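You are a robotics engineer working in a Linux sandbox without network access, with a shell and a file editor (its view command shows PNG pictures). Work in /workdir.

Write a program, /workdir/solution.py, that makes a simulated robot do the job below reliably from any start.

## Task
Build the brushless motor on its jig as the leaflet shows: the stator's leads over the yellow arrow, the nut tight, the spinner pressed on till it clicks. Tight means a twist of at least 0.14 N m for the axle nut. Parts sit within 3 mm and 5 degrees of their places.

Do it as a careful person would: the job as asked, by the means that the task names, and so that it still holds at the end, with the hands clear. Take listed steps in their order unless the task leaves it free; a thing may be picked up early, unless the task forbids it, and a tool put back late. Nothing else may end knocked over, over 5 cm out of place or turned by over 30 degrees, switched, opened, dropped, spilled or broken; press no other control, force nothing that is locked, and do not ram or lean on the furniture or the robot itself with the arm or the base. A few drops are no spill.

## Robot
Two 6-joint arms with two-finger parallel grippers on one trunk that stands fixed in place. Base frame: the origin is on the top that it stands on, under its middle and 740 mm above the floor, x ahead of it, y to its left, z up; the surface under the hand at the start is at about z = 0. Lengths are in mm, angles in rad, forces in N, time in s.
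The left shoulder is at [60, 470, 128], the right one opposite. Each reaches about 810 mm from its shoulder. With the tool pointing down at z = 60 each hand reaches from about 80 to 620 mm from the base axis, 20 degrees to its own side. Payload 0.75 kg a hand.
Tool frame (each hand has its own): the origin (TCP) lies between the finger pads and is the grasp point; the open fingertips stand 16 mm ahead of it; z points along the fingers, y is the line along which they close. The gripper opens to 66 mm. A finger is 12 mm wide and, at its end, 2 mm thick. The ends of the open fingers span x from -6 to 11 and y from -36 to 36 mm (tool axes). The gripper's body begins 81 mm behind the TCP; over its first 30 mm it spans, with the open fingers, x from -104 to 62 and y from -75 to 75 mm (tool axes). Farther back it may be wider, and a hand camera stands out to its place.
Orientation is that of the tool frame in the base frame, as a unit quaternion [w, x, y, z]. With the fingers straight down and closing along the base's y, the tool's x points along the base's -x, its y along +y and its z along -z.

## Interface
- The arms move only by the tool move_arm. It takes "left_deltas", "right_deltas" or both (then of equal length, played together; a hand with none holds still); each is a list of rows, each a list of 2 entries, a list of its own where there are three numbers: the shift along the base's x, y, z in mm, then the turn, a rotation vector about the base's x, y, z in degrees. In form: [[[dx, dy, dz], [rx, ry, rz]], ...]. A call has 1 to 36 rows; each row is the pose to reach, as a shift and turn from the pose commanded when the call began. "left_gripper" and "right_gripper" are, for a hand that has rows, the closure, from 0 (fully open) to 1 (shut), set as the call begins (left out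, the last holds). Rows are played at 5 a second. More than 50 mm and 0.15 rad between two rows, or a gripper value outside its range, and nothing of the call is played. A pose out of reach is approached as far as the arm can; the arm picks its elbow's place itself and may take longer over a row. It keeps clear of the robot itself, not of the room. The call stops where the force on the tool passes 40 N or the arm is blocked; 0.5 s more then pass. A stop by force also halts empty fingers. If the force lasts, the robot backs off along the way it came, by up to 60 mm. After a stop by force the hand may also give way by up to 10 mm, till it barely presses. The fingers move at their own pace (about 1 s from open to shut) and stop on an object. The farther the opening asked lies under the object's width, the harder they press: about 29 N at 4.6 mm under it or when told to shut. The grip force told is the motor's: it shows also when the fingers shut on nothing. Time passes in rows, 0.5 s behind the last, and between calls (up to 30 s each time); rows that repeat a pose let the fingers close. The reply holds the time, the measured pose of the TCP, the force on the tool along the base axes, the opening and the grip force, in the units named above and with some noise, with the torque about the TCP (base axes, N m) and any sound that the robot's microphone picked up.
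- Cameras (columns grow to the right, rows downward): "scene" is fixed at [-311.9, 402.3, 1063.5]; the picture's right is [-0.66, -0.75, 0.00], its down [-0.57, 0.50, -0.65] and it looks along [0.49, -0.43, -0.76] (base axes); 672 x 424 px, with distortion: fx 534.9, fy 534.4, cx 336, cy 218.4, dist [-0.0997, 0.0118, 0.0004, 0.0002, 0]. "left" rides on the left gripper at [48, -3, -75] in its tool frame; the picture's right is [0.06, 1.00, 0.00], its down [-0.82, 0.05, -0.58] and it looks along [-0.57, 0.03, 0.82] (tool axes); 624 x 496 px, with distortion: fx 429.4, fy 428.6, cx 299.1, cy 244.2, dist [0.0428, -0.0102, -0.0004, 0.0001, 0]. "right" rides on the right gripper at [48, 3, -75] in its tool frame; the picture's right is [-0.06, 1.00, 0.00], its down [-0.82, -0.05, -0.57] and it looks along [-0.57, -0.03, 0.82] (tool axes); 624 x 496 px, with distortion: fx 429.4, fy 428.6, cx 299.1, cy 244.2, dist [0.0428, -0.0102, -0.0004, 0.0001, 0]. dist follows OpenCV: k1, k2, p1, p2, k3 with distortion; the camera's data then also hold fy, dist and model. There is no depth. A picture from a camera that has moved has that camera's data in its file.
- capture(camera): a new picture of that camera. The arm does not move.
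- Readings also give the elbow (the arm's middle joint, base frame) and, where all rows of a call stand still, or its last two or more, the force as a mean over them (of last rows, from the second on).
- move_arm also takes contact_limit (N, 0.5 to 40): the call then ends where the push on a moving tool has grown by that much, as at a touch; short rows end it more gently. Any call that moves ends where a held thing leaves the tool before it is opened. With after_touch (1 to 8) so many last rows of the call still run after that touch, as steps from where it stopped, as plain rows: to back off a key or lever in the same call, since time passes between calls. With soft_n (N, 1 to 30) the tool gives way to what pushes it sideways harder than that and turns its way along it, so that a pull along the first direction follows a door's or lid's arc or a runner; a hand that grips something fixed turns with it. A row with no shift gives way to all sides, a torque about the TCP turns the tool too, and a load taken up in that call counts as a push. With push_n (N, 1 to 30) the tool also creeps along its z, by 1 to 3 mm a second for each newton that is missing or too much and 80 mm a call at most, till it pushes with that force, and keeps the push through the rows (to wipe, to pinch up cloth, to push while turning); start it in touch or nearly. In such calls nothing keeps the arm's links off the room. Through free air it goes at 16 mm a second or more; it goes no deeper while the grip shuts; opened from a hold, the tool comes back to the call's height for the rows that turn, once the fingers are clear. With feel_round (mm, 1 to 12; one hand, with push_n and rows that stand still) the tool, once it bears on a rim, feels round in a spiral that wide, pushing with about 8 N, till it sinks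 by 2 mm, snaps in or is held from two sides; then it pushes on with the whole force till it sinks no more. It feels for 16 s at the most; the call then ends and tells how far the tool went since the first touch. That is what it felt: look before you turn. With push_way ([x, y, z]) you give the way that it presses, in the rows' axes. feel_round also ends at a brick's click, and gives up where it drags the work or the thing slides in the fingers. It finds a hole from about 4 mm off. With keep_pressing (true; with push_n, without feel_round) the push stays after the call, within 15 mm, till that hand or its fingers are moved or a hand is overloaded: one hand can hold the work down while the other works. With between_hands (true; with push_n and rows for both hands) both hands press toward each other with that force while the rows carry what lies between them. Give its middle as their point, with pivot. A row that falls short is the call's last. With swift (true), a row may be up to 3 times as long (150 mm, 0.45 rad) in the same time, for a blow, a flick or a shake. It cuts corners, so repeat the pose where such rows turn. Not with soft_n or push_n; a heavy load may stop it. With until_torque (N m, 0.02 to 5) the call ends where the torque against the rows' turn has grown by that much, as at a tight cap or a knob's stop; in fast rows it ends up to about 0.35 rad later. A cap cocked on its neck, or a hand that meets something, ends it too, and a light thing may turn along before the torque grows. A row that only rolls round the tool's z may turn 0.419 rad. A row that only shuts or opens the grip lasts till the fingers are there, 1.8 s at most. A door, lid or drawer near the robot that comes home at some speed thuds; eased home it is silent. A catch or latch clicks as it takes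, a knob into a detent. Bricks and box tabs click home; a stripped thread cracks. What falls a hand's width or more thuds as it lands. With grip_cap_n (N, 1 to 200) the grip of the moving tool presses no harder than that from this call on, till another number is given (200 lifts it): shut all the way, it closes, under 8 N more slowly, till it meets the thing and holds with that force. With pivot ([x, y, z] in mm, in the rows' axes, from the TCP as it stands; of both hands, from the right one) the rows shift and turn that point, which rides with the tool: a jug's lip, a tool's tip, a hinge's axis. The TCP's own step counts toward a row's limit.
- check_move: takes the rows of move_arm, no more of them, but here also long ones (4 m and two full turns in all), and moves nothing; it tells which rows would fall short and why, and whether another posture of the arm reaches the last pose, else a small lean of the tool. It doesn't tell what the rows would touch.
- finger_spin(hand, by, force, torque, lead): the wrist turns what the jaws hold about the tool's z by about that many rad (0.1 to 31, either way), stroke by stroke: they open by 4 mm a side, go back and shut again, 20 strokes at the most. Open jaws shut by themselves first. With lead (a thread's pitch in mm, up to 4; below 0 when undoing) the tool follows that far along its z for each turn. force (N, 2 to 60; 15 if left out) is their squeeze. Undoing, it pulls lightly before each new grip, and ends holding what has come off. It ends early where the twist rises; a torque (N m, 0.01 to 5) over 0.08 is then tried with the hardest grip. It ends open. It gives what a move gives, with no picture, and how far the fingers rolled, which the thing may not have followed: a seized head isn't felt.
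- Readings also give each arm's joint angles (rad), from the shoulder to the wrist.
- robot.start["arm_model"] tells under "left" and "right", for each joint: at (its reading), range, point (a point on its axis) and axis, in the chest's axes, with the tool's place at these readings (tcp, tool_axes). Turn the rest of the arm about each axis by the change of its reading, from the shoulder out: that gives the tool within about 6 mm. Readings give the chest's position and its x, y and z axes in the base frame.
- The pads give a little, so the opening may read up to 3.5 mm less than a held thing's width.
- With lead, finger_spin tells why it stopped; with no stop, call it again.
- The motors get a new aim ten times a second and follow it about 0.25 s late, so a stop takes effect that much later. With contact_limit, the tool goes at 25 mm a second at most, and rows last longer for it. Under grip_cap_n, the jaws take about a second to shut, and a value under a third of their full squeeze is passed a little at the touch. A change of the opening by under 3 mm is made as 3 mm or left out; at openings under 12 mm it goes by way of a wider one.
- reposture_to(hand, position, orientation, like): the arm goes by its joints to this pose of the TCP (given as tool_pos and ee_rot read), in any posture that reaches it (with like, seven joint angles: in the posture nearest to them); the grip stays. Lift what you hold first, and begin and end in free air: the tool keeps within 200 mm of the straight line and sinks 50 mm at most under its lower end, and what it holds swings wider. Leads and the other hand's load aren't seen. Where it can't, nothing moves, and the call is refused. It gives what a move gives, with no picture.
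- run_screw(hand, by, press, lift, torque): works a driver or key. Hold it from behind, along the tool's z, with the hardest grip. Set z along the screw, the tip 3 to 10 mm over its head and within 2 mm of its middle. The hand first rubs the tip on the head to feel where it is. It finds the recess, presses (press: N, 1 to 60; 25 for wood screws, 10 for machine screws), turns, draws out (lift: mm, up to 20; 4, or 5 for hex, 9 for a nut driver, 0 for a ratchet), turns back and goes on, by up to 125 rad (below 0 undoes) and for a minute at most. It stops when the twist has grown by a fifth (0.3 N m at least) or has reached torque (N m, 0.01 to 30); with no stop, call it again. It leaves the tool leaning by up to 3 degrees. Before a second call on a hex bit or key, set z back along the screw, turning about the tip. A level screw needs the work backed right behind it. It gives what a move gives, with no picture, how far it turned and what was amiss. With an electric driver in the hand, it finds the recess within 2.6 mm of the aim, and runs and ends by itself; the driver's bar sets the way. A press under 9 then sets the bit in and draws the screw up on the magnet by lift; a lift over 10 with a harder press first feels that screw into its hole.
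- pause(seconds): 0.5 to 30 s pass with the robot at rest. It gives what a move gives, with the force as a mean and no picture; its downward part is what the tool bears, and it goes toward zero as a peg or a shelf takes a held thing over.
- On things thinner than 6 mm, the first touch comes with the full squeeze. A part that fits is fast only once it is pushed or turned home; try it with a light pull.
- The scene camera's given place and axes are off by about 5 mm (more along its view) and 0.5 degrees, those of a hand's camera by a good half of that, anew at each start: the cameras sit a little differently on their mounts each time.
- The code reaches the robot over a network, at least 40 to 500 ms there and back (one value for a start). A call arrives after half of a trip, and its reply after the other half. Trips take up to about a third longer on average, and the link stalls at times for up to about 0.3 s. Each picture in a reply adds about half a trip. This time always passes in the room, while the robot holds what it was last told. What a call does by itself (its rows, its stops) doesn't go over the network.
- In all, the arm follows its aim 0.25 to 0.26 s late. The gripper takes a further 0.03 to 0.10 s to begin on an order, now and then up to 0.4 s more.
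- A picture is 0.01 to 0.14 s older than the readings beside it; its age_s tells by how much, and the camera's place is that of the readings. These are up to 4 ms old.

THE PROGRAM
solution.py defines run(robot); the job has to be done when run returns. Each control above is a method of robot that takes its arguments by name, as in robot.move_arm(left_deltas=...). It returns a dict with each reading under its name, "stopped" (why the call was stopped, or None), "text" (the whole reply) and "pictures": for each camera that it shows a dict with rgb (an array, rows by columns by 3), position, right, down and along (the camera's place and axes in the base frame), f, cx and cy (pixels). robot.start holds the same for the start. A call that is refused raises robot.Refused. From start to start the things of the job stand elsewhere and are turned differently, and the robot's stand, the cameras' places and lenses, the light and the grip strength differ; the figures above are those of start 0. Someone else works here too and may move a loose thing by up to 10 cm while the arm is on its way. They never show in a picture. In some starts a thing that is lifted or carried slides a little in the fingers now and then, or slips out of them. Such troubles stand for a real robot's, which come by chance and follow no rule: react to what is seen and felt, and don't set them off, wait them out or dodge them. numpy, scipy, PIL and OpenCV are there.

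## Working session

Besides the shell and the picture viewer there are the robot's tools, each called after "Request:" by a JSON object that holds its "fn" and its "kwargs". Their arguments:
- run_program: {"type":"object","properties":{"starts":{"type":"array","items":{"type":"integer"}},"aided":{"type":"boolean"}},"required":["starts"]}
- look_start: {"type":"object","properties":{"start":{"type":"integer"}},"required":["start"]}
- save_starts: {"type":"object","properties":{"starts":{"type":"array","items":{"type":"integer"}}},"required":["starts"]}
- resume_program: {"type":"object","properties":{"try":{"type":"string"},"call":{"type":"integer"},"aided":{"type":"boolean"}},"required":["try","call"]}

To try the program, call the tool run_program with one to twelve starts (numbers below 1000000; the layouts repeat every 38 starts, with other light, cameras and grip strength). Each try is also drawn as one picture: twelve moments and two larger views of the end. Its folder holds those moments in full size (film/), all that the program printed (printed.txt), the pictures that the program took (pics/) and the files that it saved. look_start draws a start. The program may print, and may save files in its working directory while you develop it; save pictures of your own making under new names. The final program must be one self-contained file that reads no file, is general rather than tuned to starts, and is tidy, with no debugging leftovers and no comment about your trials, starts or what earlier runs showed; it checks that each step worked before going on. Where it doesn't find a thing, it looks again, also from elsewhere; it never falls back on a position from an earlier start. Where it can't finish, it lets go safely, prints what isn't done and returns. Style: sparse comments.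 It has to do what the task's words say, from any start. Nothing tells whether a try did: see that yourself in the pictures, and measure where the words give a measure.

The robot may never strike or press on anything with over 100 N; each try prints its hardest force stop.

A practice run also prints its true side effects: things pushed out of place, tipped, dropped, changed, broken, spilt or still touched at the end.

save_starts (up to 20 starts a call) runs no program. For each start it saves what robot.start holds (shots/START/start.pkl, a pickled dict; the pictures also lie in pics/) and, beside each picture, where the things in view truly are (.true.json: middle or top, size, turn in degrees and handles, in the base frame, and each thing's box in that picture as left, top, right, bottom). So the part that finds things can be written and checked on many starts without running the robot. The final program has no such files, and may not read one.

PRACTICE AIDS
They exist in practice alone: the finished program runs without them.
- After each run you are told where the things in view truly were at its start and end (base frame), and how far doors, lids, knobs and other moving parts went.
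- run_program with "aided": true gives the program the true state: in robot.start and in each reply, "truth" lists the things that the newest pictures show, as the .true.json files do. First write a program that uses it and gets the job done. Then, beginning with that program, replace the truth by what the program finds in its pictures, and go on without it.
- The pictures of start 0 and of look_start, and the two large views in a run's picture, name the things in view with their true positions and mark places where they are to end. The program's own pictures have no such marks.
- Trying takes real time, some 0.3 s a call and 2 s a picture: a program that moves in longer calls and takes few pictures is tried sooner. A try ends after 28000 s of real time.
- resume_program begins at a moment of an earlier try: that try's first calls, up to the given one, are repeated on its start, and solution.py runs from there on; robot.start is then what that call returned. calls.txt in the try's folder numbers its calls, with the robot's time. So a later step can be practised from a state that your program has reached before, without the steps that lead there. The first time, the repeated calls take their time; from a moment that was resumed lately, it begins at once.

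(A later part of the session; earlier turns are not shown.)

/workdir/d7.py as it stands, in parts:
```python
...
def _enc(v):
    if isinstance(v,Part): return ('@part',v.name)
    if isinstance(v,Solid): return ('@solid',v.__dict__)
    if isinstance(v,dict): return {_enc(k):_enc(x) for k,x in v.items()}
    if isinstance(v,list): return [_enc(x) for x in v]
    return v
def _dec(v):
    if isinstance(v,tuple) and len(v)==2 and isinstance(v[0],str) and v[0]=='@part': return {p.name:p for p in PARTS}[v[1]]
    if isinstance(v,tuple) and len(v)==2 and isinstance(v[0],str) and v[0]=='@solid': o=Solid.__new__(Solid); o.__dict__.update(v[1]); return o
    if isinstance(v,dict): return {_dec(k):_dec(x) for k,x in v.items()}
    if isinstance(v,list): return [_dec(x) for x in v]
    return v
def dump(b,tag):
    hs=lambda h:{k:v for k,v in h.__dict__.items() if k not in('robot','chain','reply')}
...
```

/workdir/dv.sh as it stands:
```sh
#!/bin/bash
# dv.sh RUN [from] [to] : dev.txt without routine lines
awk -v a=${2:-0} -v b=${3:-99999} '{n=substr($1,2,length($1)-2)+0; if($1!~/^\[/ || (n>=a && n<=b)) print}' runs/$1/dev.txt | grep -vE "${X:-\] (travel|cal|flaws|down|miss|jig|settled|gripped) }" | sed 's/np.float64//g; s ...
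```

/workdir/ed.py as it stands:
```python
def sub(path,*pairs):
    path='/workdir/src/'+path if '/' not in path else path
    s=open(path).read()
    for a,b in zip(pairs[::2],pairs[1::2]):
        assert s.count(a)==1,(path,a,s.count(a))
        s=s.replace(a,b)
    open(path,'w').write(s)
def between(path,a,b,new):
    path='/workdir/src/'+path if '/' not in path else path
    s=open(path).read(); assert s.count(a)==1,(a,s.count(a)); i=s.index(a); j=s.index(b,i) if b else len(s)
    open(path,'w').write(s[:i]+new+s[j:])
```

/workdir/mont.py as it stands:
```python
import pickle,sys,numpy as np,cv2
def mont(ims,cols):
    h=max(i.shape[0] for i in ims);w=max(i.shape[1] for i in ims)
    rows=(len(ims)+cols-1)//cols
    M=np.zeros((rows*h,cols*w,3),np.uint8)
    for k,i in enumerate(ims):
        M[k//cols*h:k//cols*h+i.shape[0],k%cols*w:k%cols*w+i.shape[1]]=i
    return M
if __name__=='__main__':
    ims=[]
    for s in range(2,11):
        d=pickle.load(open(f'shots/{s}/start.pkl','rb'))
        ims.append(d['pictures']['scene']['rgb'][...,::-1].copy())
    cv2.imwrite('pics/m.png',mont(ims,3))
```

Request:
{"fn": "run_program", "kwargs": {"starts": [54,55,56,57,59,61,62,63], "aided": true}}

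```text
start 54: the program ran to its end; ended at 216 s after 161 calls; force stops 0; side effects: none; picture: runs/026_start54/film.png
truly, at the start (base frame, mm): wound stator middle [105.0, 39.0, 9.0], turned 32.0 degrees; ball bearing middle [154.0, 115.0, 23.0], turned -78.0 degrees; ball bearing middle [175.0, 13.0, 23.0], turned -78.0 degrees; brass spacer middle [268.0, 32.0, 24.0], turned -78.0 degrees; rotor bell middle [151.0, -268.0, 21.0], turned 84.0 degrees; axle collar middle [245.0, -295.0, 22.0], turned -90.0 degrees; axle nut middle [453.0, -389.0, 7.0], turned -172.0 degrees; spinner cap middle [378.0, -93.0, 19.0], turned -101.0 degrees; rotor parts board middle [300.0, -340.0, 17.0], turned -90.0 degrees; motor jig middle [280.0, -150.0, 43.0], turned -90.0 degrees; motor leaflet middle [560.0, -92.0, 133.0], turned -90.0 degrees
truly, at the end (base frame, mm): wound stator middle [269.0, -150.0, 34.0], turned -90.0 degrees; ball bearing middle [155.0, 118.0, 23.0], turned -79.0 degrees; ball bearing middle [175.0, 15.0, 23.0], turned -79.0 degrees; brass spacer middle [268.0, 33.0, 24.0], turned -79.0 degrees; rotor bell middle [151.0, -268.0, 21.0], turned 84.0 degrees; axle nut middle [453.0, -389.0, 7.0], turned -172.0 degrees; spinner cap middle [378.0, -93.0, 19.0], turned -101.0 degrees; motor jig middle [280.0, -150.0, 43.0], turned -90.0 degrees; rotor parts board middle [300.0, -340.0, 17.0], turned -90.0 degrees; stator parts board middle [219.0, 74.0, 17.0], turned -79.0 degrees; motor leaflet middle [560.0, -92.0, 133.0], turned -90.0 degrees
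EXCEPTION

start 55: the program ran to its end; ended at 789 s after 567 calls; force stops 0; side effects: none; picture: runs/026_start55/film.png
truly, at the start (base frame, mm): wound stator middle [292.0, 188.0, 9.0], turned -129.0 degrees; ball bearing middle [147.0, 96.0, 23.0], turned -83.0 degrees; ball bearing middle [160.0, -8.0, 23.0], turned -83.0 degrees; brass spacer middle [254.0, 4.0, 24.0], turned -83.0 degrees; rotor bell middle [106.0, -211.0, 21.0], turned -14.0 degrees; axle collar middle [210.0, -288.0, 22.0], turned -92.0 degrees; axle nut middle [135.0, -321.0, 7.0], turned -164.0 degrees; spinner cap middle [330.0, -111.0, 19.0], turned -116.0 degrees; rotor parts board middle [264.0, -335.0, 17.0], turned -92.0 degrees; motor leaflet middle [514.0, -190.0, 133.0], turned -89.0 degrees; motor jig middle [230.0, -150.0, 43.0], turned -90.0 degrees
truly, at the end (base frame, mm): wound stator middle [219.0, -150.0, 34.0], turned -90.0 degrees; brass spacer middle [230.0, -150.0, 56.0], turned -80.0 degrees; rotor bell middle [230.0, -150.0, 50.0], turned 17.0 degrees; spinner cap middle [230.0, -150.0, 89.0], turned 20.0 degrees; rotor parts board middle [264.0, -335.0, 17.0], turned -92.0 degrees; motor leaflet middle [514.0, -190.0, 133.0], turned -89.0 degrees; motor jig middle [230.0, -150.0, 43.0], turned -90.0 degrees

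start 56: the program ran to its end; ended at 702 s after 520 calls; force stops 0; side effects: none; picture: runs/026_start56/film.png
truly, at the start (base frame, mm): wound stator middle [223.0, 74.0, 9.0], turned 154.0 degrees; ball bearing middle [202.0, -19.0, 23.0], turned -87.0 degrees; ball bearing middle [208.0, -124.0, 23.0], turned -87.0 degrees; brass spacer middle [302.0, -118.0, 24.0], turned -87.0 degrees; rotor bell middle [161.0, -239.0, 21.0], turned 23.0 degrees; axle collar middle [277.0, -374.0, 22.0], turned -91.0 degrees; axle nut middle [346.0, -382.0, 19.0], turned -17.0 degrees; spinner cap middle [237.0, -573.0, 19.0], turned -51.0 degrees; rotor parts board middle [331.0, -420.0, 17.0], turned -91.0 degrees; motor leaflet middle [546.0, -290.0, 133.0], turned -90.0 degrees; motor jig middle [280.0, -250.0, 43.0], turned -90.0 degrees
truly, at the end (base frame, mm): wound stator middle [270.0, -250.0, 34.0], turned -90.0 degrees; ball bearing middle [281.0, -250.0, 64.0], turned -106.0 degrees; rotor bell middle [281.0, -249.0, 50.0], turned -17.0 degrees; axle collar middle [277.0, -374.0, 22.0], turned -91.0 degrees; axle nut middle [346.0, -382.0, 19.0], turned -17.0 degrees; spinner cap middle [237.0, -573.0, 19.0], turned -51.0 degrees; motor jig middle [280.0, -250.0, 43.0], turned -90.0 degrees; rotor parts board middle [332.0, -420.0, 17.0], turned -91.0 degrees; stator parts board middle [259.0, -72.0, 17.0], turned -87.0 degrees; motor leaflet middle [546.0, -290.0, 133.0], turned -90.0 degrees
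EXCEPTION

start 57: the program ran to its end; ended at 362 s after 272 calls; force stops 0; side effects: none; picture: runs/026_start57/film.png
truly, at the start (base frame, mm): wound stator middle [270.0, 92.0, 9.0], turned 88.0 degrees; ball bearing middle [319.0, 34.0, 23.0], turned -84.0 degrees; ball bearing middle [329.0, -71.0, 23.0], turned -84.0 degrees; brass spacer middle [424.0, -62.0, 24.0], turned -84.0 degrees; rotor bell middle [224.0, -417.0, 27.0], turned -101.0 degrees; axle collar middle [293.0, -363.0, 22.0], turned -93.0 degrees; axle nut middle [343.0, -405.0, 19.0], turned 131.0 degrees; spinner cap middle [204.0, -213.0, 19.0], turned 58.0 degrees; stator parts board middle [379.0, -16.0, 17.0], turned -84.0 degrees; motor jig middle [330.0, -200.0, 43.0], turned -90.0 degrees; rotor parts board middle [346.0, -411.0, 17.0], turned -93.0 degrees; motor leaflet middle [597.0, -195.0, 133.0], turned -90.0 degrees
truly, at the end (base frame, mm): wound stator middle [320.0, -200.0, 34.0], turned -89.0 degrees; ball bearing middle [330.0, -200.0, 47.0], turned -71.0 degrees; ball bearing middle [330.0, -200.0, 64.0], turned -100.0 degrees; brass spacer middle [330.0, -200.0, 56.0], turned -90.0 degrees; rotor bell middle [224.0, -417.0, 27.0], turned -101.0 degrees; axle collar middle [293.0, -363.0, 22.0], turned -93.0 degrees; axle nut middle [343.0, -405.0, 19.0], turned 131.0 degrees; spinner cap middle [204.0, -213.0, 19.0], turned 58.0 degrees; rotor parts board middle [346.0, -411.0, 17.0], turned -93.0 degrees; motor jig middle [330.0, -200.0, 43.0], turned -90.0 degrees
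EXCEPTION

start 59: the program ran to its end; ended at 218 s after 172 calls; force stops 0; side effects: none; picture: runs/026_start59/film.png
truly, at the start (base frame, mm): wound stator middle [188.0, 78.0, 9.0], turned -100.0 degrees; ball bearing middle [311.0, 130.0, 23.0], turned -88.0 degrees; ball bearing middle [314.0, 25.0, 23.0], turned -88.0 degrees; brass spacer middle [409.0, 28.0, 24.0], turned -88.0 degrees; rotor bell middle [207.0, -363.0, 21.0], turned -85.0 degrees; axle collar middle [294.0, -279.0, 22.0], turned -90.0 degrees; axle nut middle [393.0, -455.0, 7.0], turned -74.0 degrees; spinner cap middle [331.0, -400.0, 30.0], turned 85.0 degrees; stator parts board middle [368.0, 77.0, 17.0], turned -88.0 degrees; motor jig middle [330.0, -150.0, 43.0], turned -90.0 degrees; motor leaflet middle [592.0, -131.0, 133.0], turned -88.0 degrees; rotor parts board middle [349.0, -324.0, 17.0], turned -90.0 degrees
truly, at the end (base frame, mm): wound stator middle [319.0, -150.0, 34.0], turned -90.0 degrees; ball bearing middle [311.0, 130.0, 23.0], turned -88.0 degrees; ball bearing middle [314.0, 25.0, 23.0], turned -88.0 degrees; brass spacer middle [409.0, 28.0, 24.0], turned -88.0 degrees; rotor bell middle [207.0, -363.0, 21.0], turned -85.0 degrees; axle nut middle [393.0, -455.0, 7.0], turned -74.0 degrees; spinner cap middle [331.0, -400.0, 30.0], turned 85.0 degrees; motor jig middle [330.0, -150.0, 43.0], turned -90.0 degrees; rotor parts board middle [349.0, -324.0, 17.0], turned -90.0 degrees; motor leaflet middle [592.0, -131.0, 133.0], turned -88.0 degrees; stator parts board middle [368.0, 77.0, 17.0], turned -88.0 degrees
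EXCEPTION

start 61: the program ran to its end; ended at 393 s after 283 calls; force stops 0; side effects: none; picture: runs/026_start61/film.png
truly, at the start (base frame, mm): wound stator middle [423.0, 142.0, 9.0], turned 98.0 degrees; ball bearing middle [311.0, 42.0, 23.0], turned -73.0 degrees; ball bearing middle [341.0, -59.0, 23.0], turned -73.0 degrees; brass spacer middle [432.0, -32.0, 24.0], turned -73.0 degrees; rotor bell middle [442.0, -505.0, 33.0], turned -106.0 degrees; axle collar middle [348.0, -367.0, 22.0], turned -94.0 degrees; axle nut middle [242.0, -364.0, 7.0], turned -23.0 degrees; spinner cap middle [198.0, -226.0, 19.0], turned 53.0 degrees; rotor parts board middle [400.0, -415.0, 17.0], turned -94.0 degrees; motor jig middle [330.0, -200.0, 43.0], turned -90.0 degrees; motor leaflet middle [619.0, -200.0, 133.0], turned -90.0 degrees
truly, at the end (base frame, mm): wound stator middle [319.0, -200.0, 34.0], turned -90.0 degrees; ball bearing middle [330.0, -200.0, 47.0], turned 72.0 degrees; ball bearing middle [341.0, -59.0, 23.0], turned -73.0 degrees; brass spacer middle [432.0, -32.0, 24.0], turned -73.0 degrees; rotor bell middle [442.0, -505.0, 33.0], turned -106.0 degrees; axle collar middle [348.0, -367.0, 22.0], turned -94.0 degrees; axle nut middle [242.0, -364.0, 7.0], turned -23.0 degrees; spinner cap middle [198.0, -226.0, 19.0], turned 53.0 degrees; motor jig middle [330.0, -200.0, 43.0], turned -90.0 degrees; rotor parts board middle [400.0, -415.0, 17.0], turned -94.0 degrees; stator parts board middle [380.0, 5.0, 17.0], turned -73.0 degrees; motor leaflet middle [619.0, -200.0, 133.0], turned -90.0 degrees
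EXCEPTION

start 62: the program ran to its end; ended at 339 s after 250 calls; force stops 0; side effects: none; picture: runs/026_start62/film.png
truly, at the start (base frame, mm): wound stator middle [416.0, 78.0, 9.0], turned 23.0 degrees; ball bearing middle [237.0, 81.0, 23.0], turned -89.0 degrees; ball bearing middle [238.0, -24.0, 23.0], turned -89.0 degrees; brass spacer middle [333.0, -23.0, 24.0], turned -89.0 degrees; rotor bell middle [150.0, -49.0, 21.0], turned 11.0 degrees; axle collar middle [223.0, -278.0, 22.0], turned -98.0 degrees; axle nut middle [181.0, -350.0, 19.0], turned 95.0 degrees; spinner cap middle [340.0, -336.0, 31.0], turned 81.0 degrees; stator parts board middle [293.0, 27.0, 17.0], turned -89.0 degrees; rotor parts board middle [272.0, -330.0, 17.0], turned -98.0 degrees; motor jig middle [280.0, -150.0, 43.0], turned -90.0 degrees; motor leaflet middle [569.0, -150.0, 133.0], turned -90.0 degrees
truly, at the end (base frame, mm): wound stator middle [269.0, -150.0, 34.0], turned -90.0 degrees; ball bearing middle [237.0, 81.0, 23.0], turned -89.0 degrees; ball bearing middle [238.0, -24.0, 23.0], turned -89.0 degrees; brass spacer middle [333.0, -23.0, 24.0], turned -89.0 degrees; rotor bell middle [150.0, -49.0, 21.0], turned 11.0 degrees; axle collar middle [223.0, -278.0, 22.0], turned -98.0 degrees; axle nut middle [181.0, -350.0, 19.0], turned 95.0 degrees; spinner cap middle [340.0, -336.0, 31.0], turned 81.0 degrees; motor jig middle [280.0, -150.0, 43.0], turned -90.0 degrees; rotor parts board middle [272.0, -330.0, 17.0], turned -98.0 degrees; stator parts board middle [293.0, 27.0, 17.0], turned -89.0 degrees; motor leaflet middle [569.0, -150.0, 133.0], turned -90.0 degrees
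EXCEPTION

start 63: the program ran to its end; ended at 527 s after 366 calls; force stops 0; side effects: none; picture: runs/026_start63/film.png
truly, at the start (base frame, mm): wound stator middle [149.0, 65.0, 15.0], turned -44.0 degrees; ball bearing middle [269.0, 138.0, 23.0], turned -122.0 degrees; ball bearing middle [213.0, 50.0, 23.0], turned -122.0 degrees; brass spacer middle [293.0, -1.0, 24.0], turned -122.0 degrees; rotor bell middle [443.0, -175.0, 21.0], turned -67.0 degrees; axle collar middle [324.0, -335.0, 22.0], turned -82.0 degrees; axle nut middle [444.0, -433.0, 19.0], turned -102.0 degrees; spinner cap middle [219.0, -211.0, 19.0], turned 160.0 degrees; rotor parts board middle [385.0, -372.0, 17.0], turned -82.0 degrees; motor jig middle [330.0, -150.0, 43.0], turned -90.0 degrees; motor leaflet middle [610.0, -172.0, 133.0], turned -89.0 degrees
truly, at the end (base frame, mm): wound stator middle [319.0, -150.0, 34.0], turned -90.0 degrees; ball bearing middle [269.0, 138.0, 23.0], turned -122.0 degrees; ball bearing middle [213.0, 50.0, 23.0], turned -122.0 degrees; brass spacer middle [293.0, -1.0, 24.0], turned -122.0 degrees; rotor bell middle [443.0, -175.0, 21.0], turned -67.0 degrees; axle collar middle [324.0, -335.0, 22.0], turned -82.0 degrees; spinner cap middle [219.0, -211.0, 19.0], turned 160.0 degrees; motor jig middle [330.0, -150.0, 43.0], turned -90.0 degrees; rotor parts board middle [385.0, -372.0, 17.0], turned -82.0 degrees; stator parts board middle [286.0, 62.0, 17.0], turned -122.0 degrees; motor leaflet middle [610.0, -172.0, 133.0], turned -89.0 degrees
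EXCEPTION
```

```bash
cd /workdir; for r in runs/026_*; do echo "== $r $(grep PLAN $r/dev.txt)"; grep -E "TROUBLE|TUMBLED|Error" $r/dev.txt | cut -c1-160; grep -B7 -E "^[A-Za-z]*Error" $r/dev.txt | grep File | tail -3; done
```

```text
== runs/026_start54 [93] PLAN 0 {'stator': 2, 'nut': 1}
[106] TUMBLE TROUBLE the fingers met something beside the stator
_pickle.PicklingError: Can't pickle <class '<run_path>.Part'>: import of module '<run_path>' failed
== runs/026_start55 [90] PLAN 7 {}
== runs/026_start56 [96] PLAN 6 {'collar': 1, 'rotor bell': 2}
[339] TUMBLED rotor bell 2 [ 0.1 -6.1 -0.3] T179/180
[381] TROUBLE the rotor bell slipped out of the hand
_pickle.PicklingError: Can't pickle <class '<run_path>.Part'>: import of module '<run_path>' failed
== runs/026_start57 [96] PLAN 1 {'rotor bell': 1, 'collar': 2}
ValueError: matmul: Input operand 1 has a mismatch in its core dimension 0, with gufunc signature (n?,k),(k,m?)->(n?,m?) (size 4 is different from 0)
  File "solution.py", line 1464, in best_grasps
  File "solution.py", line 1436, in ends
== runs/026_start59 [96] PLAN 2 {'rotor bell': 2, 'spacer': 1}
[104] TROUBLE the stator is not where it was
_pickle.PicklingError: Can't pickle <class '<run_path>.Part'>: import of module '<run_path>' failed
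== runs/026_start61 [96] PLAN 5 {'rotor bell': 1, 'lower bearing': 1}
[218] TUMBLE TROUBLE the lower bearing slipped out of the hand
_pickle.PicklingError: Can't pickle <class '<run_path>.Part'>: import of module '<run_path>' failed
== runs/026_start62 [96] PLAN 4 {'stator': 2, 'rotor bell': 2}
[189] TUMBLE TROUBLE the stator slipped out of the hand
_pickle.PicklingError: Can't pickle <class '<run_path>.Part'>: import of module '<run_path>' failed
== runs/026_start63 [96] PLAN 3 {'stator': 1, 'nut': 2}
[162] TUMBLED stator 1 [-8.2  3.   3.3] T90/90
[184] TROUBLE the stator is not where it was
[210] TROUBLE the fingers met something beside the stator
[223] TROUBLE the fingers met something beside the stator
[283] TROUBLE the stator has turned in the hand
[284] TROUBLE the stator slipped out of the hand
_pickle.PicklingError: Can't pickle <class '<run_path>.Part'>: import of module '<run_path>' failed
```

```bash
cd /workdir && python - <<'E'
from ed import *
sub('/workdir/d7.py',"    if isinstance(v,list): return [_enc(x) for x in v]\n","    if isinstance(v,list): return [_enc(x) for x in v]\n    if isinstance(v,set): return {_enc(x) for x in v}\n",
"    if isinstance(v,list): return [_dec(x) for x in v]\n","    if isinstance(v,list): return [_dec(x) for x in v]\n    if isinstance(v,set): return {_dec(x) for x in v}\n")
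E
X='\] (travel|cal|flaws|miss|jig) ' ./dv.sh 026_start54 93 120 | grep '^\['; echo; X='\] (travel|cal|flaws|miss|jig) ' ./dv.sh 026_start62 96 215 | grep '^\['; echo;  X='\] (travel|cal|flaws|miss|jig) ' ./dv.sh 026_start61 180 225 | grep '^\['
```

```text
[93] board 0.89202166 [(199, 0.53), (218, 0.57), (133, 0.36), (343, 0.87)]
[93] board 0.8315647 [(138, 0.38), (169, 0.48), (191, 0.56), (322, 0.86)]
[93] find stator [(0.93, ([105.0,  49.0,  10.0])), (0.35, ([144.0, 116.0,  33.0])), (0.24, ([124.0,  22.0,  23.0]))]
[93] found stator 0.93 [0.3 0.6 0.9] T1/0
[93] find rotor bell [(0.84, ([ 161.0, -266.0,   21.0])), (0.26, ([152.0, 106.0,  13.0])), (0.25, ([ 380.0, -363.0,   42.0]))]
[93] found rotor bell 0.84 [-0.7  0.9 -0.4] T0/0
[93] find lower bearing [(0.92, ([159.0, 115.0,  25.0])), (0.89, ([181.0,  13.0,  26.0])), (0.4, ([273.0,  35.0,  25.0]))]
[93] found lower bearing 0.92 [ 0.8 -0.5  2.4] T2/0
[93] find upper bearing [(0.89, ([181.0,  13.0,  26.0])), (0.4, ([273.0,  35.0,  25.0])), (0.39, ([ 265.0, -280.0,  -12.0]))]
[93] found upper bearing 0.89 [-0.2 -1.1  3.5] T1/0
[93] find collar [(0.81, ([ 256.0, -293.0,   25.0])), (0.24, ([ 465.0, -383.0,    9.0])), (0.21, ([160.0, -26.0,  17.0]))]
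[93] found collar 0.81 [-0.3 -0.2  2.5] T0/0
[93] find spacer [(0.79, ([273.0,  34.0,  26.0])), (0.4, ([255.0, 116.0,  23.0])), (0.33, ([157.0, -28.0,  17.0]))]
[93] found spacer 0.79 [ 0.1 -0.7  2.4] T0/0
[93] find nut [(0.87, ([ 464.0, -384.0,    9.0])), (0.53, ([252.0, 115.0,  19.0])), (0.38, ([ 407.0, -345.0,   15.0]))]
[93] found nut 0.87 [-1.2 -0.8  2.4] T1/0
[93] find spinner [(0.92, ([386.0, -89.0,  20.0])), (0.41, ([300.0,  13.0,  31.0])), (0.4, ([174.0, -15.0,  33.0]))]
[93] found spinner 0.92 [ 0.1 -0.4  1. ] T90/91
[93] ===== stator
[93] PLAN 0 {'stator': 2, 'nut': 1}
[97] locate stator 88 1.0 [-1.3  0.1 -2.7 -0.4 -0.4  0.1] truth [-0.3  1.9 -1.7] T1/0
[97] turn stator 10 [3.3, 3.8, 4.7, 5.2]
[102] take stator 91 0.99 [-0.1 -0.8 -2.1 -0.4  0.3  0.0] truth [-0.   0.3 -2. ] T1/0
[104] take stator 91 0.95 [-0.3  0.1  0.7 -0.1  0.4  0.0] truth [-0.   0.5 -1.3] T2/0
[106] settled False [ 0.0  0.6 -4.6 -1.3  0.2  0.5] [ 3.2  0.2 12.1]
[106] TUMBLE TROUBLE the fingers met something beside the stator
[112] locate stator 88 1.0 [-1.9  0.2 -2.2  0.2 -0.1 -0.0] truth [-0.3  2.3 -2. ] T1/0
[112] grasps [(3.9, 30, 61), (4.2, 30, 61), (5.2, 30, 55), (5.4, 30, 61), (5.7, 30, 55), (5.8, 38, 61), (8.2, 30, 61), (9.0, 30, 61), (9.5, 30, 55), (9.5, 30, 61), (9.9, 
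[116] take stator 84 1.0 [-0.5 -0.6 -1.1 -0.4 -0.5  0.1] truth [ 0.   0.9 -0.8] T0/0
[118] take stator 85 0.97 [-0.1  0.0  0.1 -0.2 -0.1  0.3] truth [ 0.   1.1 -0.7] T0/0

[96] board 0.847593 [(148, 0.4), (193, 0.56), (206, 0.65), (311, 0.92)]
[96] board 0.84144664 [(198, 0.52), (81, 0.21), (339, 0.85), (51, 0.13)]
[96] find stator [(0.87, ([396.0,  92.0,  11.0])), (0.37, ([200.0,  96.0,  36.0])), (0.3, ([211.0,  90.0,  33.0]))]
[96] found stator 0.87 [0.3 0.  1.6] T0/0
[96] find rotor bell [(0.82, ([134.0, -45.0,  22.0])), (0.3, ([313.0,  61.0,   2.0])), (0.26, ([ 324.0, -335.0,   37.0]))]
[96] found rotor bell 0.82 [0.1 0.6 1. ] T1/0
[96] find lower bearing [(0.92, ([221.0,  85.0,  25.0])), (0.92, ([222.0, -20.0,  25.0])), (0.92, ([221.0,  85.0,  25.0]))]
[96] found lower bearing 0.92 [-0.1  0.2  1.8] T1/0
[96] find upper bearing [(0.92, ([222.0, -20.0,  25.0])), (0.32, ([317.0, -19.0,  26.0])), (0.28, ([ 204.0, -259.0,   17.0]))]
[96] found upper bearing 0.92 [ 0.1 -0.   2.3] T2/0
[96] find collar [(0.84, ([ 206.0, -274.0,   23.0])), (0.34, ([ 208.0, -241.0,   17.0])), (0.18, ([ 231.0, -139.0,   27.0]))]
[96] found collar 0.84 [-0.3  0.   1.2] T0/0
[96] find spacer [(0.73, ([317.0, -20.0,  27.0])), (0.51, ([ 164.0, -345.0,   17.0])), (0.37, ([ 221.0, -202.0,   27.0]))]
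[96] found spacer 0.73 [-0.  -0.2  2.6] T0/0
[96] find nut [(0.75, ([ 165.0, -348.0,   22.0])), (0.54, ([312.0,  67.0,  19.0])), (0.34, ([ 225.0, -196.0,    1.0]))]
[96] found nut 0.75 [ 0.1 -1.4  2.7] T1/0
[96] find spinner [(0.75, ([ 324.0, -332.0,   31.0])), (0.42, ([ 281.0, -190.0,   42.0])), (0.4, ([ 227.0, -128.0,   41.0]))]
[96] found spinner 0.75 [0.1 0.1 0.2] T93/95
[96] ===== stator
[96] PLAN 4 {'stator': 2, 'rotor bell': 2}
[100] locate stator 86 0.98 [-0.9  0.5 -1.3  0.4  0.6 -0.1] truth [0.4 1.  0.2] T1/0
[100] turn stator 3 []
[100] shift right SetAside 5 []
[100] shift left SetAside 5 [(1.1, 1, 61), (1.2, 1, 61), (1.3, 1, 61), (1.3, 7, 61), (1.3, 8, 61), (1.4, 8, 61), (1.4, 7, 61), (1.4, 1, 61), (1.6, 7, 61), (1.7, 14, 61), 
[119] take stator 85 1.0 [ 0.1  0.6 -3.0 -0.6 -0.5 -0.1] truth [ 1.1  1.2 -2.6] T0/0
[121] take stator 76 0.97 [ 0.4 -0.5  1.1  0.0 -0.0 -0.1] truth [ 0.8  0.6 -1.5] T0/0
[123] settled True [-0.4  0.2 -0.0  0.4 -0.2 -0.4] [ 3.4 -4.0  3.1]
[124] gripped 44.8 32.7 [-0.4  0.4  0.3  0.4 -0.2 -0.6] [-0.6  0.5  0.1]
[126] hold stator 44.8 66 1.0 [-0.4  0.1  0.2  0.5 -0.4 -0.0] truth [ 0.9  0.4 -0.7] T1/1
[129] down 20.04 True [ 1.1 -1.1 19.8  0.1 -0.4 -0.0] [ 2.9 -6.8  0.3] 43.8 None
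[130] down 13.04 True [ 0.3  1.3 18.5  0.8 -0.2 -0.1] [ 0.3 -0.4  1.9] 43.8 None
[131] down 6.04 True [-0.7 -3.8  2.7 -0.6  0.1 -0.0] [-5.6 12.5 -0.9] 43.8 None
[132] down 2.54 True [ 1.2  3.3  6.9  0.7 -0.3  0.3] [-6.5 12.4 -0.5] 43.8 None
[133] down -0.96 True [ 0.3  0.1 -0.3  0.3 -0.2 -0.0] [-1.3  2.2  4.2] 43.8 None
[134] down -3.29 True [ 0.3  0.1 -0.2  0.1  0.0  0.1] [-5.5 11.1 -0.6] 43.8 None
[143] locate stator 92 1.0 [-1.1  0.0 -0.9 -0.4  0.7  5.9] truth [ 0.1  1.  -1.2] T1/0
[143] turn stator 3 [0.9, 0.9, 1.0, 1.0, 1.0, 1.0, 1.5, 1.6, 1.6, 1.6, 1.7, 1.7]
[147] take stator 83 0.95 [ 0.1 -0.1 -0.6 -0.2  0.3  0.1] truth [-0.3  0.2 -0.4] T1/0
[149] take stator 86 0.98 [ 0.2  0.1  0.3 -0.1  0.0  0.1] truth [-0.3  0.1 -0.1] T1/0
[153] settled True [ 0.5 -0.6  0.4 -0.7 -0.6  0.3] [-3.6 -6.9 -1.8]
[154] gripped 45.1 32.9 [ 0.2 -0.4 -0.1 -1.0 -0.7  0.5] [3.9 7.4 3.0]
[156] hold stator 45.1 80 0.98 [-0.1  0.2 -0.1 -0.0 -0.1 -0.3] truth [-0.5  0.2 -0. ] T1/1
[159] down 27.43 True [ 1.2  0.5 29.4  0.1 -0.0 -0.5] [1.2 0.0 2.1] 45.1 None
[160] down 20.43 True [ 0.2  1.2 21.0 -0.2  0.1  0.2] [0.2 0.5 2.3] 45.1 None
[161] down 13.43 True [-0.2  2.4 13.2  0.0 -0.0 -0.8] [1.6 0.3 3.1] 45.1 None
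[162] down 6.43 True [ 1.3  0.7  6.8 -0.2 -0.1 -0.2] [0.6 0.3 2.2] 45.1 None
[163] down 2.93 True [ 0.8  1.0  3.7  0.2  0.3 -0.6] [ 1.8 -0.7  2.5] 45.1 None
[164] down -0.57 True [ 0.1  0.7  0.1 -0.1  0.4 -0.1] [-1.7 -1.0  2.0] 45.1 None
[165] down -3.66 True [-0.8  1.6 -0.5  0.2  0.4 -0.6] [-4.8 -2.3 12.4] 45.1 None
[172] regrip 44.8 [1.7 0.3 0.2]
[177] down 9.13 True [ 6.6  5.6 -0.1  0.3 -0.2  0.1] [-0.7 -0.4  0.4] 44.8 None
[178] down 5.63 True [ 5.4  4.3  0.1 -0.3 -0.1 -0.2] [1.3 1.5 1.6] 44.8 None
[179] down 2.13 True [ 2.4  2.3 -0.4 -0.1 -0.0 -0.2] [2.1 0.9 1.6] 44.8 None
[180] down -1.37 True [-0.9  0.0 -0.1 -0.1 -0.1 -0.1] [1.0 0.7 2.3] 44.8 None
[181] down -4 True [-1.6  0.0 -0.1  0.2 -0.0 -0.2] [1.2 0.2 7.9] 44.8 None
[188] regrip 0.0 [-2.4  1.3 -0.6]
[189] TUMBLE TROUBLE the stator slipped out of the hand
[204] find stator [(0.94, ([ 395.0, -381.0,    9.0])), (0.18, ([ 367.0, -377.0,   14.0])), (0.18, ([ 423.0, -372.0,   10.0]))]
[204] found stator 0.94 [ 0.7 -0.8  0.3] T0/0
[207] locate stator 92 1.0 [-0.5  0.3 -1.0  0.3  1.5  0.1] truth [ 1.  -0.9 -1. ] T1/0
[207] grasps [(0.4, 1, 61), (0.4, 6, 61), (0.5, 1, 61), (0.6, 6, 61), (0.6, 1, 61), (0.8, 9, 61), (0.8, 1, 61), (1.0, 9, 61), (1.1, 1, 61), (1.3, 1, 61), (1.7, 1, 61), (1
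[211] take stator 81 0.94 [-0.4 -0.3 -1.1 -0.5  0.1  0.1] truth [ 0.6 -0.7 -0.9] T1/0
[213] take stator 87 0.99 [-0.0  0.1  0.5  0.2  0.1 -0.1] truth [ 0.7 -0.7 -0.4] T1/0
[214] settled True [ 0.1 -0.2 -0.2 -0.2  0.3 -0.1] [-1.0 -0.9  1.6]
[215] gripped 45.1 32.7 [-0.6 -0.8 -0.2 -0.2  0.0 -0.1] [2.6 1.5 2.0]

[183] hold stator 44.0 73 0.9 [-0.0  0.0 -0.0  0.0 -0.1 -0.0] truth [-0.5 -0.4  0. ] T0/1
[184] down 18.26 True [ 0.0 -0.2 18.2 -0.1 -0.0 -0.1] [0.9 1.3 2.6] 44.0 None
[185] down 15.26 True [-0.2 -0.2 15.5 -0.2  0.0 -0.2] [1.3 0.9 3.5] 44.0 None
[186] down 12.26 True [-0.2  0.2 12.2 -0.3  0.2 -0.1] [2.0 1.4 3.1] 44.0 None
[187] down 9.26 True [-0.4 -0.1  8.6  0.0  0.0 -0.1] [-3.4 -5.1  0.4] 44.0 None
[188] down 6.26 True [-0.3  0.4  6.5  0.2  0.0  0.2] [1.4 2.0 2.5] 44.0 None
[189] down 3.26 True [-0.3  0.4  3.7  0.3 -0.1 -0.4] [2.8 1.7 3.2] 44.0 None
[190] down 0.26 True [-0.4  0.5  0.1  0.1  0.0 -0.3] [0.9 0.9 5.5] 44.0 None
[191] down -1 True [-0.4  0.2 -0.3  0.1  0.1 -0.1] [ 1.6  2.1 11.0] 44.0 None
[200] inspect stator 150 0.97 [-0.1 -0.3 -0.4 -0.7  0.7 -0.1] truth [ 0.5  0.2 -0.2] T1/0
[200] ===== lower bearing
[204] locate lower bearing 60 1.0 [ 0.6  0.5 -1.9  1.3 -0.9  0.0] truth [ 0.5 -0.5  0.7] T0/0
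[204] turn lower bearing 11 [0.5, 0.6, 0.6, 0.7, 1.0, 1.0, 1.0, 1.0, 1.0, 1.0, 1.1, 1.1]
[208] take lower bearing 60 1.0 [-0.4 -0.4 -0.4  0.2 -0.5  0.0] truth [ 0.1 -0.9  0.3] T0/0
[210] take lower bearing 60 1.0 [-0.0  0.3  0.1  0.1 -0.2  0.0] truth [ 0.1 -0.6  0.5] T1/0
[213] settled True [-0.2 -0.7  0.1  0.5  0.8  0.2] [-2.7 -5.6 -1.7]
[214] gripped 24.7 30.1 [-0.6  0.5 -1.0  0.2  0.7  0.2] [ 4.6 11.3  0.5]
[216] hold lower bearing 24.7 53 1.0 [ 0.1  0.4 -0.1  0.5  0.5 -0.0] truth [ 0.3 -0.6  0.5] T0/1
[218] TUMBLE TROUBLE the lower bearing slipped out of the hand
```

```bash
cd /workdir && cat lg.py; python lg.py 026_start54 102 107; python lg.py 026_start61 216 219;  X='\] (travel|cal|flaws|miss|jig|down) ' ./dv.sh 026_start61 218 240 | grep '^\['; echo; X='\] (travel|cal|flaws|miss|jig|down) ' ./dv.sh 026_start63 160 330 | grep '^\['
```

```text
import pickle,sys
d=pickle.load(open(f'runs/{sys.argv[1]}/log.pkl','rb'))
skip=('left_','chest','truth','pictures','text','right_elbow','right_ee_rot','hardest','stops so')
for n,name,kw,o in d['log']:
    if int(sys.argv[2])<=n<=int(sys.argv[3]):
        print(n,name,{k:(v if 'deltas' not in k else f'{len(v)} rows, last {v[-1]}') for k,v in kw.items()},{k.replace('right_',''):v for k,v in o.items() if not k.startswith(skip)})
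102 capture {'camera': 'right'} {'stopped': None, 'taken': ''}
103 move_arm {'right_deltas': '6 rows, last [[-16.83, 5.113, -28.46], [0.2927, 0.5316, 0.0038]]'} {'stopped': None, 'time': 149.8, 'tool_pos': [114.5, 39.0, 19.9], 'wrist_force': [1.1, 1.5, 4.4], 'moment': [-0.09, 0.0, 0.11], 'width': 60.8, 'grasp_force': 0.0, 'joint angles': [1.271, 0.703, 0.0, 1.297, 0.546, 1.248, 1.328], "right joints allow a turn about the tool's z of": [1.745, -4.363]}
104 capture {'camera': 'right'} {'stopped': None, 'taken': ''}
105 move_arm {'right_deltas': '1 rows, last [[-1.205, 1.44, -0.623], [1.1392, 0.6182, -0.693]]'} {'stopped': None, 'time': 150.8, 'tool_pos': [113.8, 40.4, 19.2], 'wrist_force': [3.7, 1.1, 9.8], 'moment': [0.1, -0.08, 0.02], 'width': 59.4, 'grasp_force': 0.0, 'joint angles': [1.265, 0.7, 0.0, 1.312, 0.572, 1.229, 1.312], "right joints allow a turn about the tool's z of": [1.745, -4.363]}
106 move_arm {'right_deltas': '1 rows, last [[-0.499, -0.303, -1.983], [-0.3028, -0.8968, -0.6173]]'} {'stopped': None, 'time': 151.6, 'tool_pos': [113.3, 40.6, 18.8], 'wrist_force': [3.2, 0.2, 12.1], 'moment': [0.24, 0.03, -0.01], 'width': 59.4, 'grasp_force': 0.0, 'joint angles': [1.269, 0.693, 0.0, 1.325, 0.569, 1.211, 1.318], "right joints allow a turn about the tool's z of": [1.571, -4.363]}
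107 move_arm {'right_deltas': '2 rows, last [[3.495, 1.631, 5.783], [0.756, 0.2941, -0.3042]]', 'right_gripper': 0.0} {'stopped': None, 'time': 152.5, 'tool_pos': [112.7, 40.9, 18.9], 'wrist_force': [2.4, 3.0, 8.1], 'moment': [0.03, -0.02, 0.08], 'width': 65.0, 'grasp_force': 0.1, 'joint angles': [1.271, 0.693, 0.0, 1.326, 0.569, 1.208, 1.316], "right joints allow a turn about the tool's z of": [1.745, -4.363]}
216 capture {'camera': 'right'} {'stopped': None, 'taken': ''}
217 check_move {'right_deltas': '25 rows, last [[92.747, -461.73, -54.108], [-2.4538, 2.016, -28.8334]]'} {'stopped': None, 'every row is in reach': ''}
218 move_arm {'right_deltas': '24 rows, last [[95.472, -462.138, -20.64], [-2.0274, 1.0243, -29.1197]]'} {'stopped': 'stopped in row 15 (right hand): the held thing left the tool; the commanded pose is now the measured one', 'time': 321.7, 'tool_pos': [462.2, -240.6, 100.4], 'wrist_force': [-5.9, -3.4, -1.9], 'moment': [0.02, -0.23, 0.02], 'width': 0.0, 'grasp_force': 17.6, 'joint angles': [0.527, 0.398, 0.0, 1.449, -0.021, 1.279, 0.88], "right joints allow a turn about the tool's z of": [2.094, -3.84], 'stopped in row 15 (right hand)': 'the held thing left the tool; the commanded pose is now the measured one'}
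219 move_arm {'right_deltas': '2 rows, last [[2.562, 1.152, 9.363], [0.7502, -1.2819, -0.1655]]', 'right_gripper': 0.8181818181818181} {'stopped': None, 'time': 322.9, 'tool_pos': [464.1, -239.8, 101.2], 'wrist_force': [3.0, 1.9, -2.4], 'moment': [-0.07, 0.19, 0.0], 'width': 12.1, 'grasp_force': 0.2, 'joint angles': [0.527, 0.398, 0.0, 1.445, -0.023, 1.274, 0.881], "right joints allow a turn about the tool's z of": [2.094, -3.84]}
[218] TUMBLE TROUBLE the lower bearing slipped out of the hand
[233] find lower bearing [(0.9, ([ 469.0, -180.0,    7.0]))]
[233] found lower bearing 0.9 [-0.6 -1.   2.6] T2/0
[236] locate lower bearing 60 1.0 [ 0.7  0.1 -2.0  0.9 -1.2 -0.0] truth [-0.  -1.   0.6] T0/0
[236] grasps [(0.4, 0, 41), (0.4, 0, 41), (0.4, 0, 41), (0.4, 0, 41), (0.5, 0, 41), (0.5, 0, 41), (0.5, 7, 41), (0.5, 7, 41), (0.5, 7, 41), (0.5, 7, 41), (0.5, 7, 41), (0
[240] take lower bearing 60 1.0 [-0.3 -0.4  0.2  0.2 -0.2 -0.0] truth [-0.3 -1.4  0.9] T0/0

[162] TUMBLED stator 1 [-8.2  3.   3.3] T90/90
[175] find stator [(0.69, ([ 397.0, -352.0,   36.0])), (0.68, ([ 397.0, -352.0,   36.0])), (0.41, ([ 277.0, -322.0,   36.0]))]
[175] found stator 0.69 [-1.3 -1.   1. ] T89/90
[178] locate stator 110 0.71 [ 0.3  2.2  0.4 -0.6 -0.4 -1.8] truth [-0.  -1.1 -0.6] T90/90
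[178] grasps []
[178] shift right TurnOver 10 [(0.3, 0, 61), (0.8, 14, 61), (0.8, 14, 61), (1.1, 0, 61), (1.6, 14, 61), (1.6, 14, 61), (1.8, 0, 55), (2.3, 14, 55), (2.3, 14, 55), (2.3, 2
[178] shift left TurnOver 12 []
[182] take stator 104 0.67 [0.2 1.7 0.9 0.1 0.2 0.9] truth [ 0.5 -1.2 -0.4] T90/90
[184] take stator 69 0.44 [ 3.6 10.3  4.8 -1.7 -5.2 55.0] truth [  1.1   5.9 -13.9] T91/90
[184] TROUBLE the stator is not where it was
[190] locate stator 109 0.7 [  9.5   8.1  17.9 155.0  90.7  -5.5] truth [-0.9 -0.7 -6.1] T90/90
[190] grasps []
[190] shift right TurnOver 10 [(2.3, 0, 61), (2.8, 14, 61), (2.8, 14, 61), (3.1, 0, 61), (3.6, 14, 61), (3.6, 14, 61), (3.8, 0, 55), (4.3, 29, 61), (4.3, 14, 55), (4.3, 1
[190] shift left TurnOver 12 []
[194] take stator 97 0.62 [ 1.7 -1.4 -0.8 -0.2 -0.1 -0.1] truth [-0.9 -0.7 -6.1] T90/90
[196] take stator 107 0.69 [  -0.7    0.8   18.2 -173.1  -46.1   -1.4] truth [ 0.1 -1.8  0.6] T90/90
[210] settled False [  16.8    8.5   26.4   -2.0 -149.4   41.2] [-8.6 -4.2  0.4]
[210] TROUBLE the fingers met something beside the stator
[216] locate stator 111 0.69 [   0.8   -1.0   17.2 -172.6  -46.5   -5.5] truth [-0.2 -1.1  0.2] T90/90
[216] grasps []
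[216] shift right TurnOver 10 [(4.3, 0, 61), (4.8, 14, 61), (4.8, 14, 61), (5.2, 0, 61), (5.7, 14, 61), (5.7, 14, 61), (5.8, 0, 55), (6.3, 14, 55), (6.3, 14, 55), (6.3, 2
[216] shift left TurnOver 12 []
[220] take stator 104 0.67 [ 0.4  0.7  0.5  0.7  0.0 29.7] truth [-1.3 -0.3 -4.5] T89/90
[222] take stator 89 0.59 [ 7.2 -3.1  0.4 -2.5  1.0 -4.5] truth [-0.6 -1.  -1. ] T92/91
[223] settled False [  1.0   5.7 -13.5  -2.2  -2.1   1.0] [-4.1 -1.9 25.2]
[223] TROUBLE the fingers met something beside the stator
[229] locate stator 107 0.69 [ 8.3  0.7  0.5  0.1  0.3 -5.9] truth [ 0.1 -1.9  6. ] T90/90
[229] grasps []
[229] shift right TurnOver 10 [(6.3, 0, 61), (6.8, 14, 61), (6.8, 14, 61), (7.2, 0, 61), (7.7, 14, 61), (7.7, 14, 61), (7.8, 0, 55), (8.3, 14, 55), (8.3, 14, 55), (8.3, 2
[229] shift left TurnOver 12 []
[233] take stator 106 0.68 [ 0.1 -0.2  0.3  0.4 -0.1 -0.4] truth [ 0.  -1.8  7. ] T89/90
[235] take stator 121 0.78 [ 0.0  0.4  0.2 -0.4 -0.2 -0.2] truth [ 0.2 -1.6  6.6] T90/90
[236] settled True [ 0.5 -0.3  0.6 -0.2 -0.2 -0.2] [-2.3 -1.7  2.8]
[237] gripped 45.1 25.1 [-0.0 -0.8  0.7  0.0 -0.4 -0.5] [ 0.3 -0.5  0.2]
[239] hold stator 45.1 95 0.74 [ 0.9  0.3  0.1 -0.5 -0.1  0.5] truth [ 0.  -2.2  6.1] T91/90
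[254] regrip 45.1 [-4.6 -3.5 -0.1]
[272] locate stator 77 1.0 [-0.5  0.1 -1.3  0.1  0.1 29.8] truth [-0.3 -1.1 -0.5] T0/0
[272] grasps [(2.1, 0, 61), (2.4, 0, 61), (2.8, 0, 61), (2.9, 7, 61), (3.2, 0, 61), (3.3, 7, 61), (3.3, 8, 61), (3.6, 0, 61), (3.8, 7, 61), (3.8, 8, 61), (4.1, 0, 61), (4
[276] take stator 79 1.0 [-0.1 -0.2 -0.5 -0.2 -0.3 -0.0] truth [-0.8 -1.3 -0.2] T1/0
[278] take stator 73 1.0 [ 0.3  0.0  0.1 -0.1 -0.2 -0.1] truth [-0.6 -1.3 -0.1] T1/0
[280] settled True [ 0.3 -0.6 -0.5  0.5  0.4 -0.0] [-0.4  0.0 -0.2]
[281] gripped 45.4 25.0 [ 0.9 -0.6 -0.5  0.5  0.4  0.1] [1.8 0.9 1.7]
[283] hold stator 46.4 21 0.31 [-11.6   7.0   2.2  -0.8   6.0  -9.8] truth [-8.4 -0.4 27.7] T5/0
[283] TROUBLE the stator has turned in the hand
[284] TROUBLE the stator slipped out of the hand
[293] inspect stator 37 0.26 [  1.7   3.3  14.4   0.7 -35.5  -3.5] truth [-84.7 195.7  32.5] T36/0
[296] inspect stator 49 0.23 [  1.3   1.9  14.1  -1.1 -35.3  -0.6] truth [-84.3 196.   32.2] T35/0
[309] find stator [(0.94, ([ 389.0, -343.0,   22.0])), (0.25, ([ 404.0, -339.0,   35.0])), (0.23, ([ 412.0, -361.0,   27.0]))]
[309] found stator 0.94 [-1.4 -1.7  0.6] T1/0
[312] locate stator 77 1.0 [ 1.2  0.4 -1.6  0.9 -1.0 -0.0] truth [-0.4 -1.5 -0.8] T0/0
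[312] grasps [(1.4, 0, 61), (3.2, 0, 61), (3.3, 7, 61), (3.4, 8, 61), (3.6, 0, 61), (3.7, 15, 61), (3.8, 7, 61), (3.8, 8, 61), (4.1, 0, 61), (4.2, 15, 61), (4.3, 7, 61), 
[316] take stator 86 1.0 [ 0.1  0.0 -0.5 -0.2  0.1 -0.0] truth [-0.8 -1.6 -0.4] T0/0
[318] take stator 82 1.0 [ 0.2  0.2  0.3 -0.1 -0.3  0.1] truth [-0.6 -1.4 -0. ] T0/0
[323] settled True [-0.6 -0.4  0.4  0.3 -0.6 -0.2] [-1.6 -0.7  0.1]
[324] gripped 45.4 24.6 [-0.9  0.5  0.3  0.1 -0.8 -0.6] [-1.7  0.3  0.5]
[326] hold stator 45.4 67 0.99 [ 0.1  0.0  0.2 -0.2  0.1  0.0] truth [-0.6 -1.  -0.2] T0/0
[330] hold stator 45.4 67 0.99 [ 0.0 -0.1  0.1 -0.3 -0.1 -0.1] truth [-0.2  0.2  0.7] T2/2
```

```bash
cd /workdir && X='\] (travel|cal|flaws|miss|jig|down) ' ./dv.sh 026_start56 335 470 | grep '^\['; cat fv.py
```

```text
[339] TUMBLED rotor bell 2 [ 0.1 -6.1 -0.3] T179/180
[352] find rotor bell [(0.68, ([ 365.0, -476.0,   34.0])), (0.47, ([ 366.0, -475.0,   33.0])), (0.44, ([ 365.0, -476.0,   44.0]))]
[352] found rotor bell 0.68 [-2.5 -0.3 -0.2] T179/177
[355] locate rotor bell 73 0.92 [0.1 0.6 2.6 0.2 0.3 0.0] truth [-2.3 -1.9 -1.8] T179/180
[355] grasps []
[355] shift right TurnOver 3 [(0.1, 0, 66), (0.1, 0, 66), (0.1, 0, 66), (0.2, 0, 66), (0.2, 0, 66), (0.2, 0, 66), (0.2, 0, 66), (0.3, 0, 66), (0.3, 0, 66), (0.4, 0, 66), 
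[355] shift left TurnOver 12 []
[359] take rotor bell 59 0.94 [-0.4  0.8  1.3 -0.0  3.0 -0.0] truth [-2.4 -2.6 -1.6] T177/180
[361] take rotor bell 54 0.83 [-0.2 -0.4 -1.1  0.1 -2.3  0.0] truth [-3.4 -2.2 -0.6] T180/180
[363] settled True [ 0.0  0.7 -0.3 -0.5  0.2 -0.0] [-2.9 -0.5  2.0]
[364] gripped 54.7 25.2 [-0.1  0.6 -0.2 -0.5  0.1  0.3] [-0.2  0.2  0.2]
[366] hold rotor bell 54.7 48 0.94 [ 0.5 -0.5 -0.4  0.0 -0.9  0.0] truth [-4.2 -2.5 -0.2] T179/180
[380] regrip 54.4 [-3.5  0.8 -0.1]
[381] TROUBLE the rotor bell slipped out of the hand
[390] inspect rotor bell 39 0.22 [ -1.9   3.7   6.8  -8.7 -16.0   0.6] truth [-82.5 220.3  22.7] T18/180
[393] inspect rotor bell 43 0.19 [ 1.8  2.4 -0.9  2.4 -1.8 -0.0] truth [-73.6 214.6  16. ] T3/180
[406] find rotor bell [(0.67, ([ 370.0, -479.0,   34.0])), (0.49, ([ 370.0, -480.0,   53.0])), (0.42, ([ 367.0, -481.0,   49.0]))]
[406] found rotor bell 0.67 [-1.8 -0.   1.1] T178/179
[409] locate rotor bell 71 0.9 [ 0.2  0.2  3.1 -2.5 -0.2  0.0] truth [-2.7 -2.  -2. ] T180/180
[409] grasps []
[409] shift right TurnOver 2 [(0.2, 0, 66), (0.2, 0, 66), (0.2, 0, 66), (0.2, 0, 66), (0.3, 0, 66), (0.3, 0, 66), (0.4, 0, 66), (0.4, 0, 66), (0.6, 14, 66), (0.6, 14, 66)
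[409] shift left TurnOver 12 []
[413] take rotor bell 60 0.98 [-0.6  0.5  1.5 -1.3  2.3 -0.0] truth [-3.3 -2.9 -1.9] T177/180
[415] take rotor bell 56 0.88 [ 0.2  0.0 -1.3  1.3 -2.0  0.0] truth [-3.9 -2.4 -0.6] T180/180
[418] settled True [-0.3 -0.2  0.4 -0.7 -0.6  0.3] [1.7 0.4 0.0]
[419] gripped 53.8 25.0 [ 0.6 -0.4  0.3 -0.6 -0.5  0.2] [ 1.5 -0.1  0.9]
[421] hold rotor bell 53.8 41 0.82 [-0.0  0.0  0.6 -1.3 -1.3 -0.0] truth [-3.3 -2.2 -0.9] T178/180
[437] regrip 53.8 [-3.9  1.3  0.3]
[452] regrip 53.8 [ 1.0 -0.7  1.3]
[469] locate rotor bell 29 0.33 [  9.8   7.2   0.8 -11.0  14.1  -0.0] truth [-10.3   0.3  23.5] T11/0
import sys,pickle,glob,cv2,numpy as np
from mont import mont
# fv.py cols scale run:n[:x0,y0,x1,y1] ...
cols,sc=int(sys.argv[1]),float(sys.argv[2]); ims=[]; L={}; run=None
for a in sys.argv[3:]:
    f=a.split(':')
    if '_' in f[0]: run=f.pop(0)
    n=int(f[0])
    if run not in L: L[run]=pickle.load(open(f'runs/{run}/log.pkl','rb'))
    n,_,_,o=[l for l in L[run]['log'] if l[0]<=n and l[1]=='capture'][-1]
    im=cv2.imdecode(list(o['pictures'].values())[0]['rgb'],1)[...,::-1]; box=[int(x) for x in f[1].split(',')] if len(f)>1 else [0,0,im.shape[1],im.shape[0]]
    im=im[box[1]:box[3],box[0]:box[2]]; g=min(2,125/np.percentile(im,75)); im=cv2.resize(np.clip(im*max(g,1.),0,255).astype(np.uint8),None,fx=sc,fy=sc,interpolation=cv2.INTER_CUBIC if sc>1 else cv2.INTER_AREA)
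    last={}
    for m,name,pts,hits,q,T in L[run]['fits']:
        if m==n and (name not in last or hits>=last[name][1]): last[name]=(pts,hits,q)
    for k,(name,(pts,hits,q)) in enumerate(last.items()):
        for u in (pts-box[:2]+.5)*sc-.5:
            if abs(u).max()<3000: cv2.circle(im,(int(round(u[0])),int(round(u[1]))),1,[(0,255,0),(255,0,255),(255,255,0)][k%3],-1)
    cv2.putText(im,f"{run[-8:]} {n} "+' '.join(f'{k[:4]} {v[2]:.2f}' for k,v in last.items()),(3,14),0,.5,(0,255,255),1); ims.append(im)
cv2.imwrite('pics/m.png',mont(ims,cols))
```

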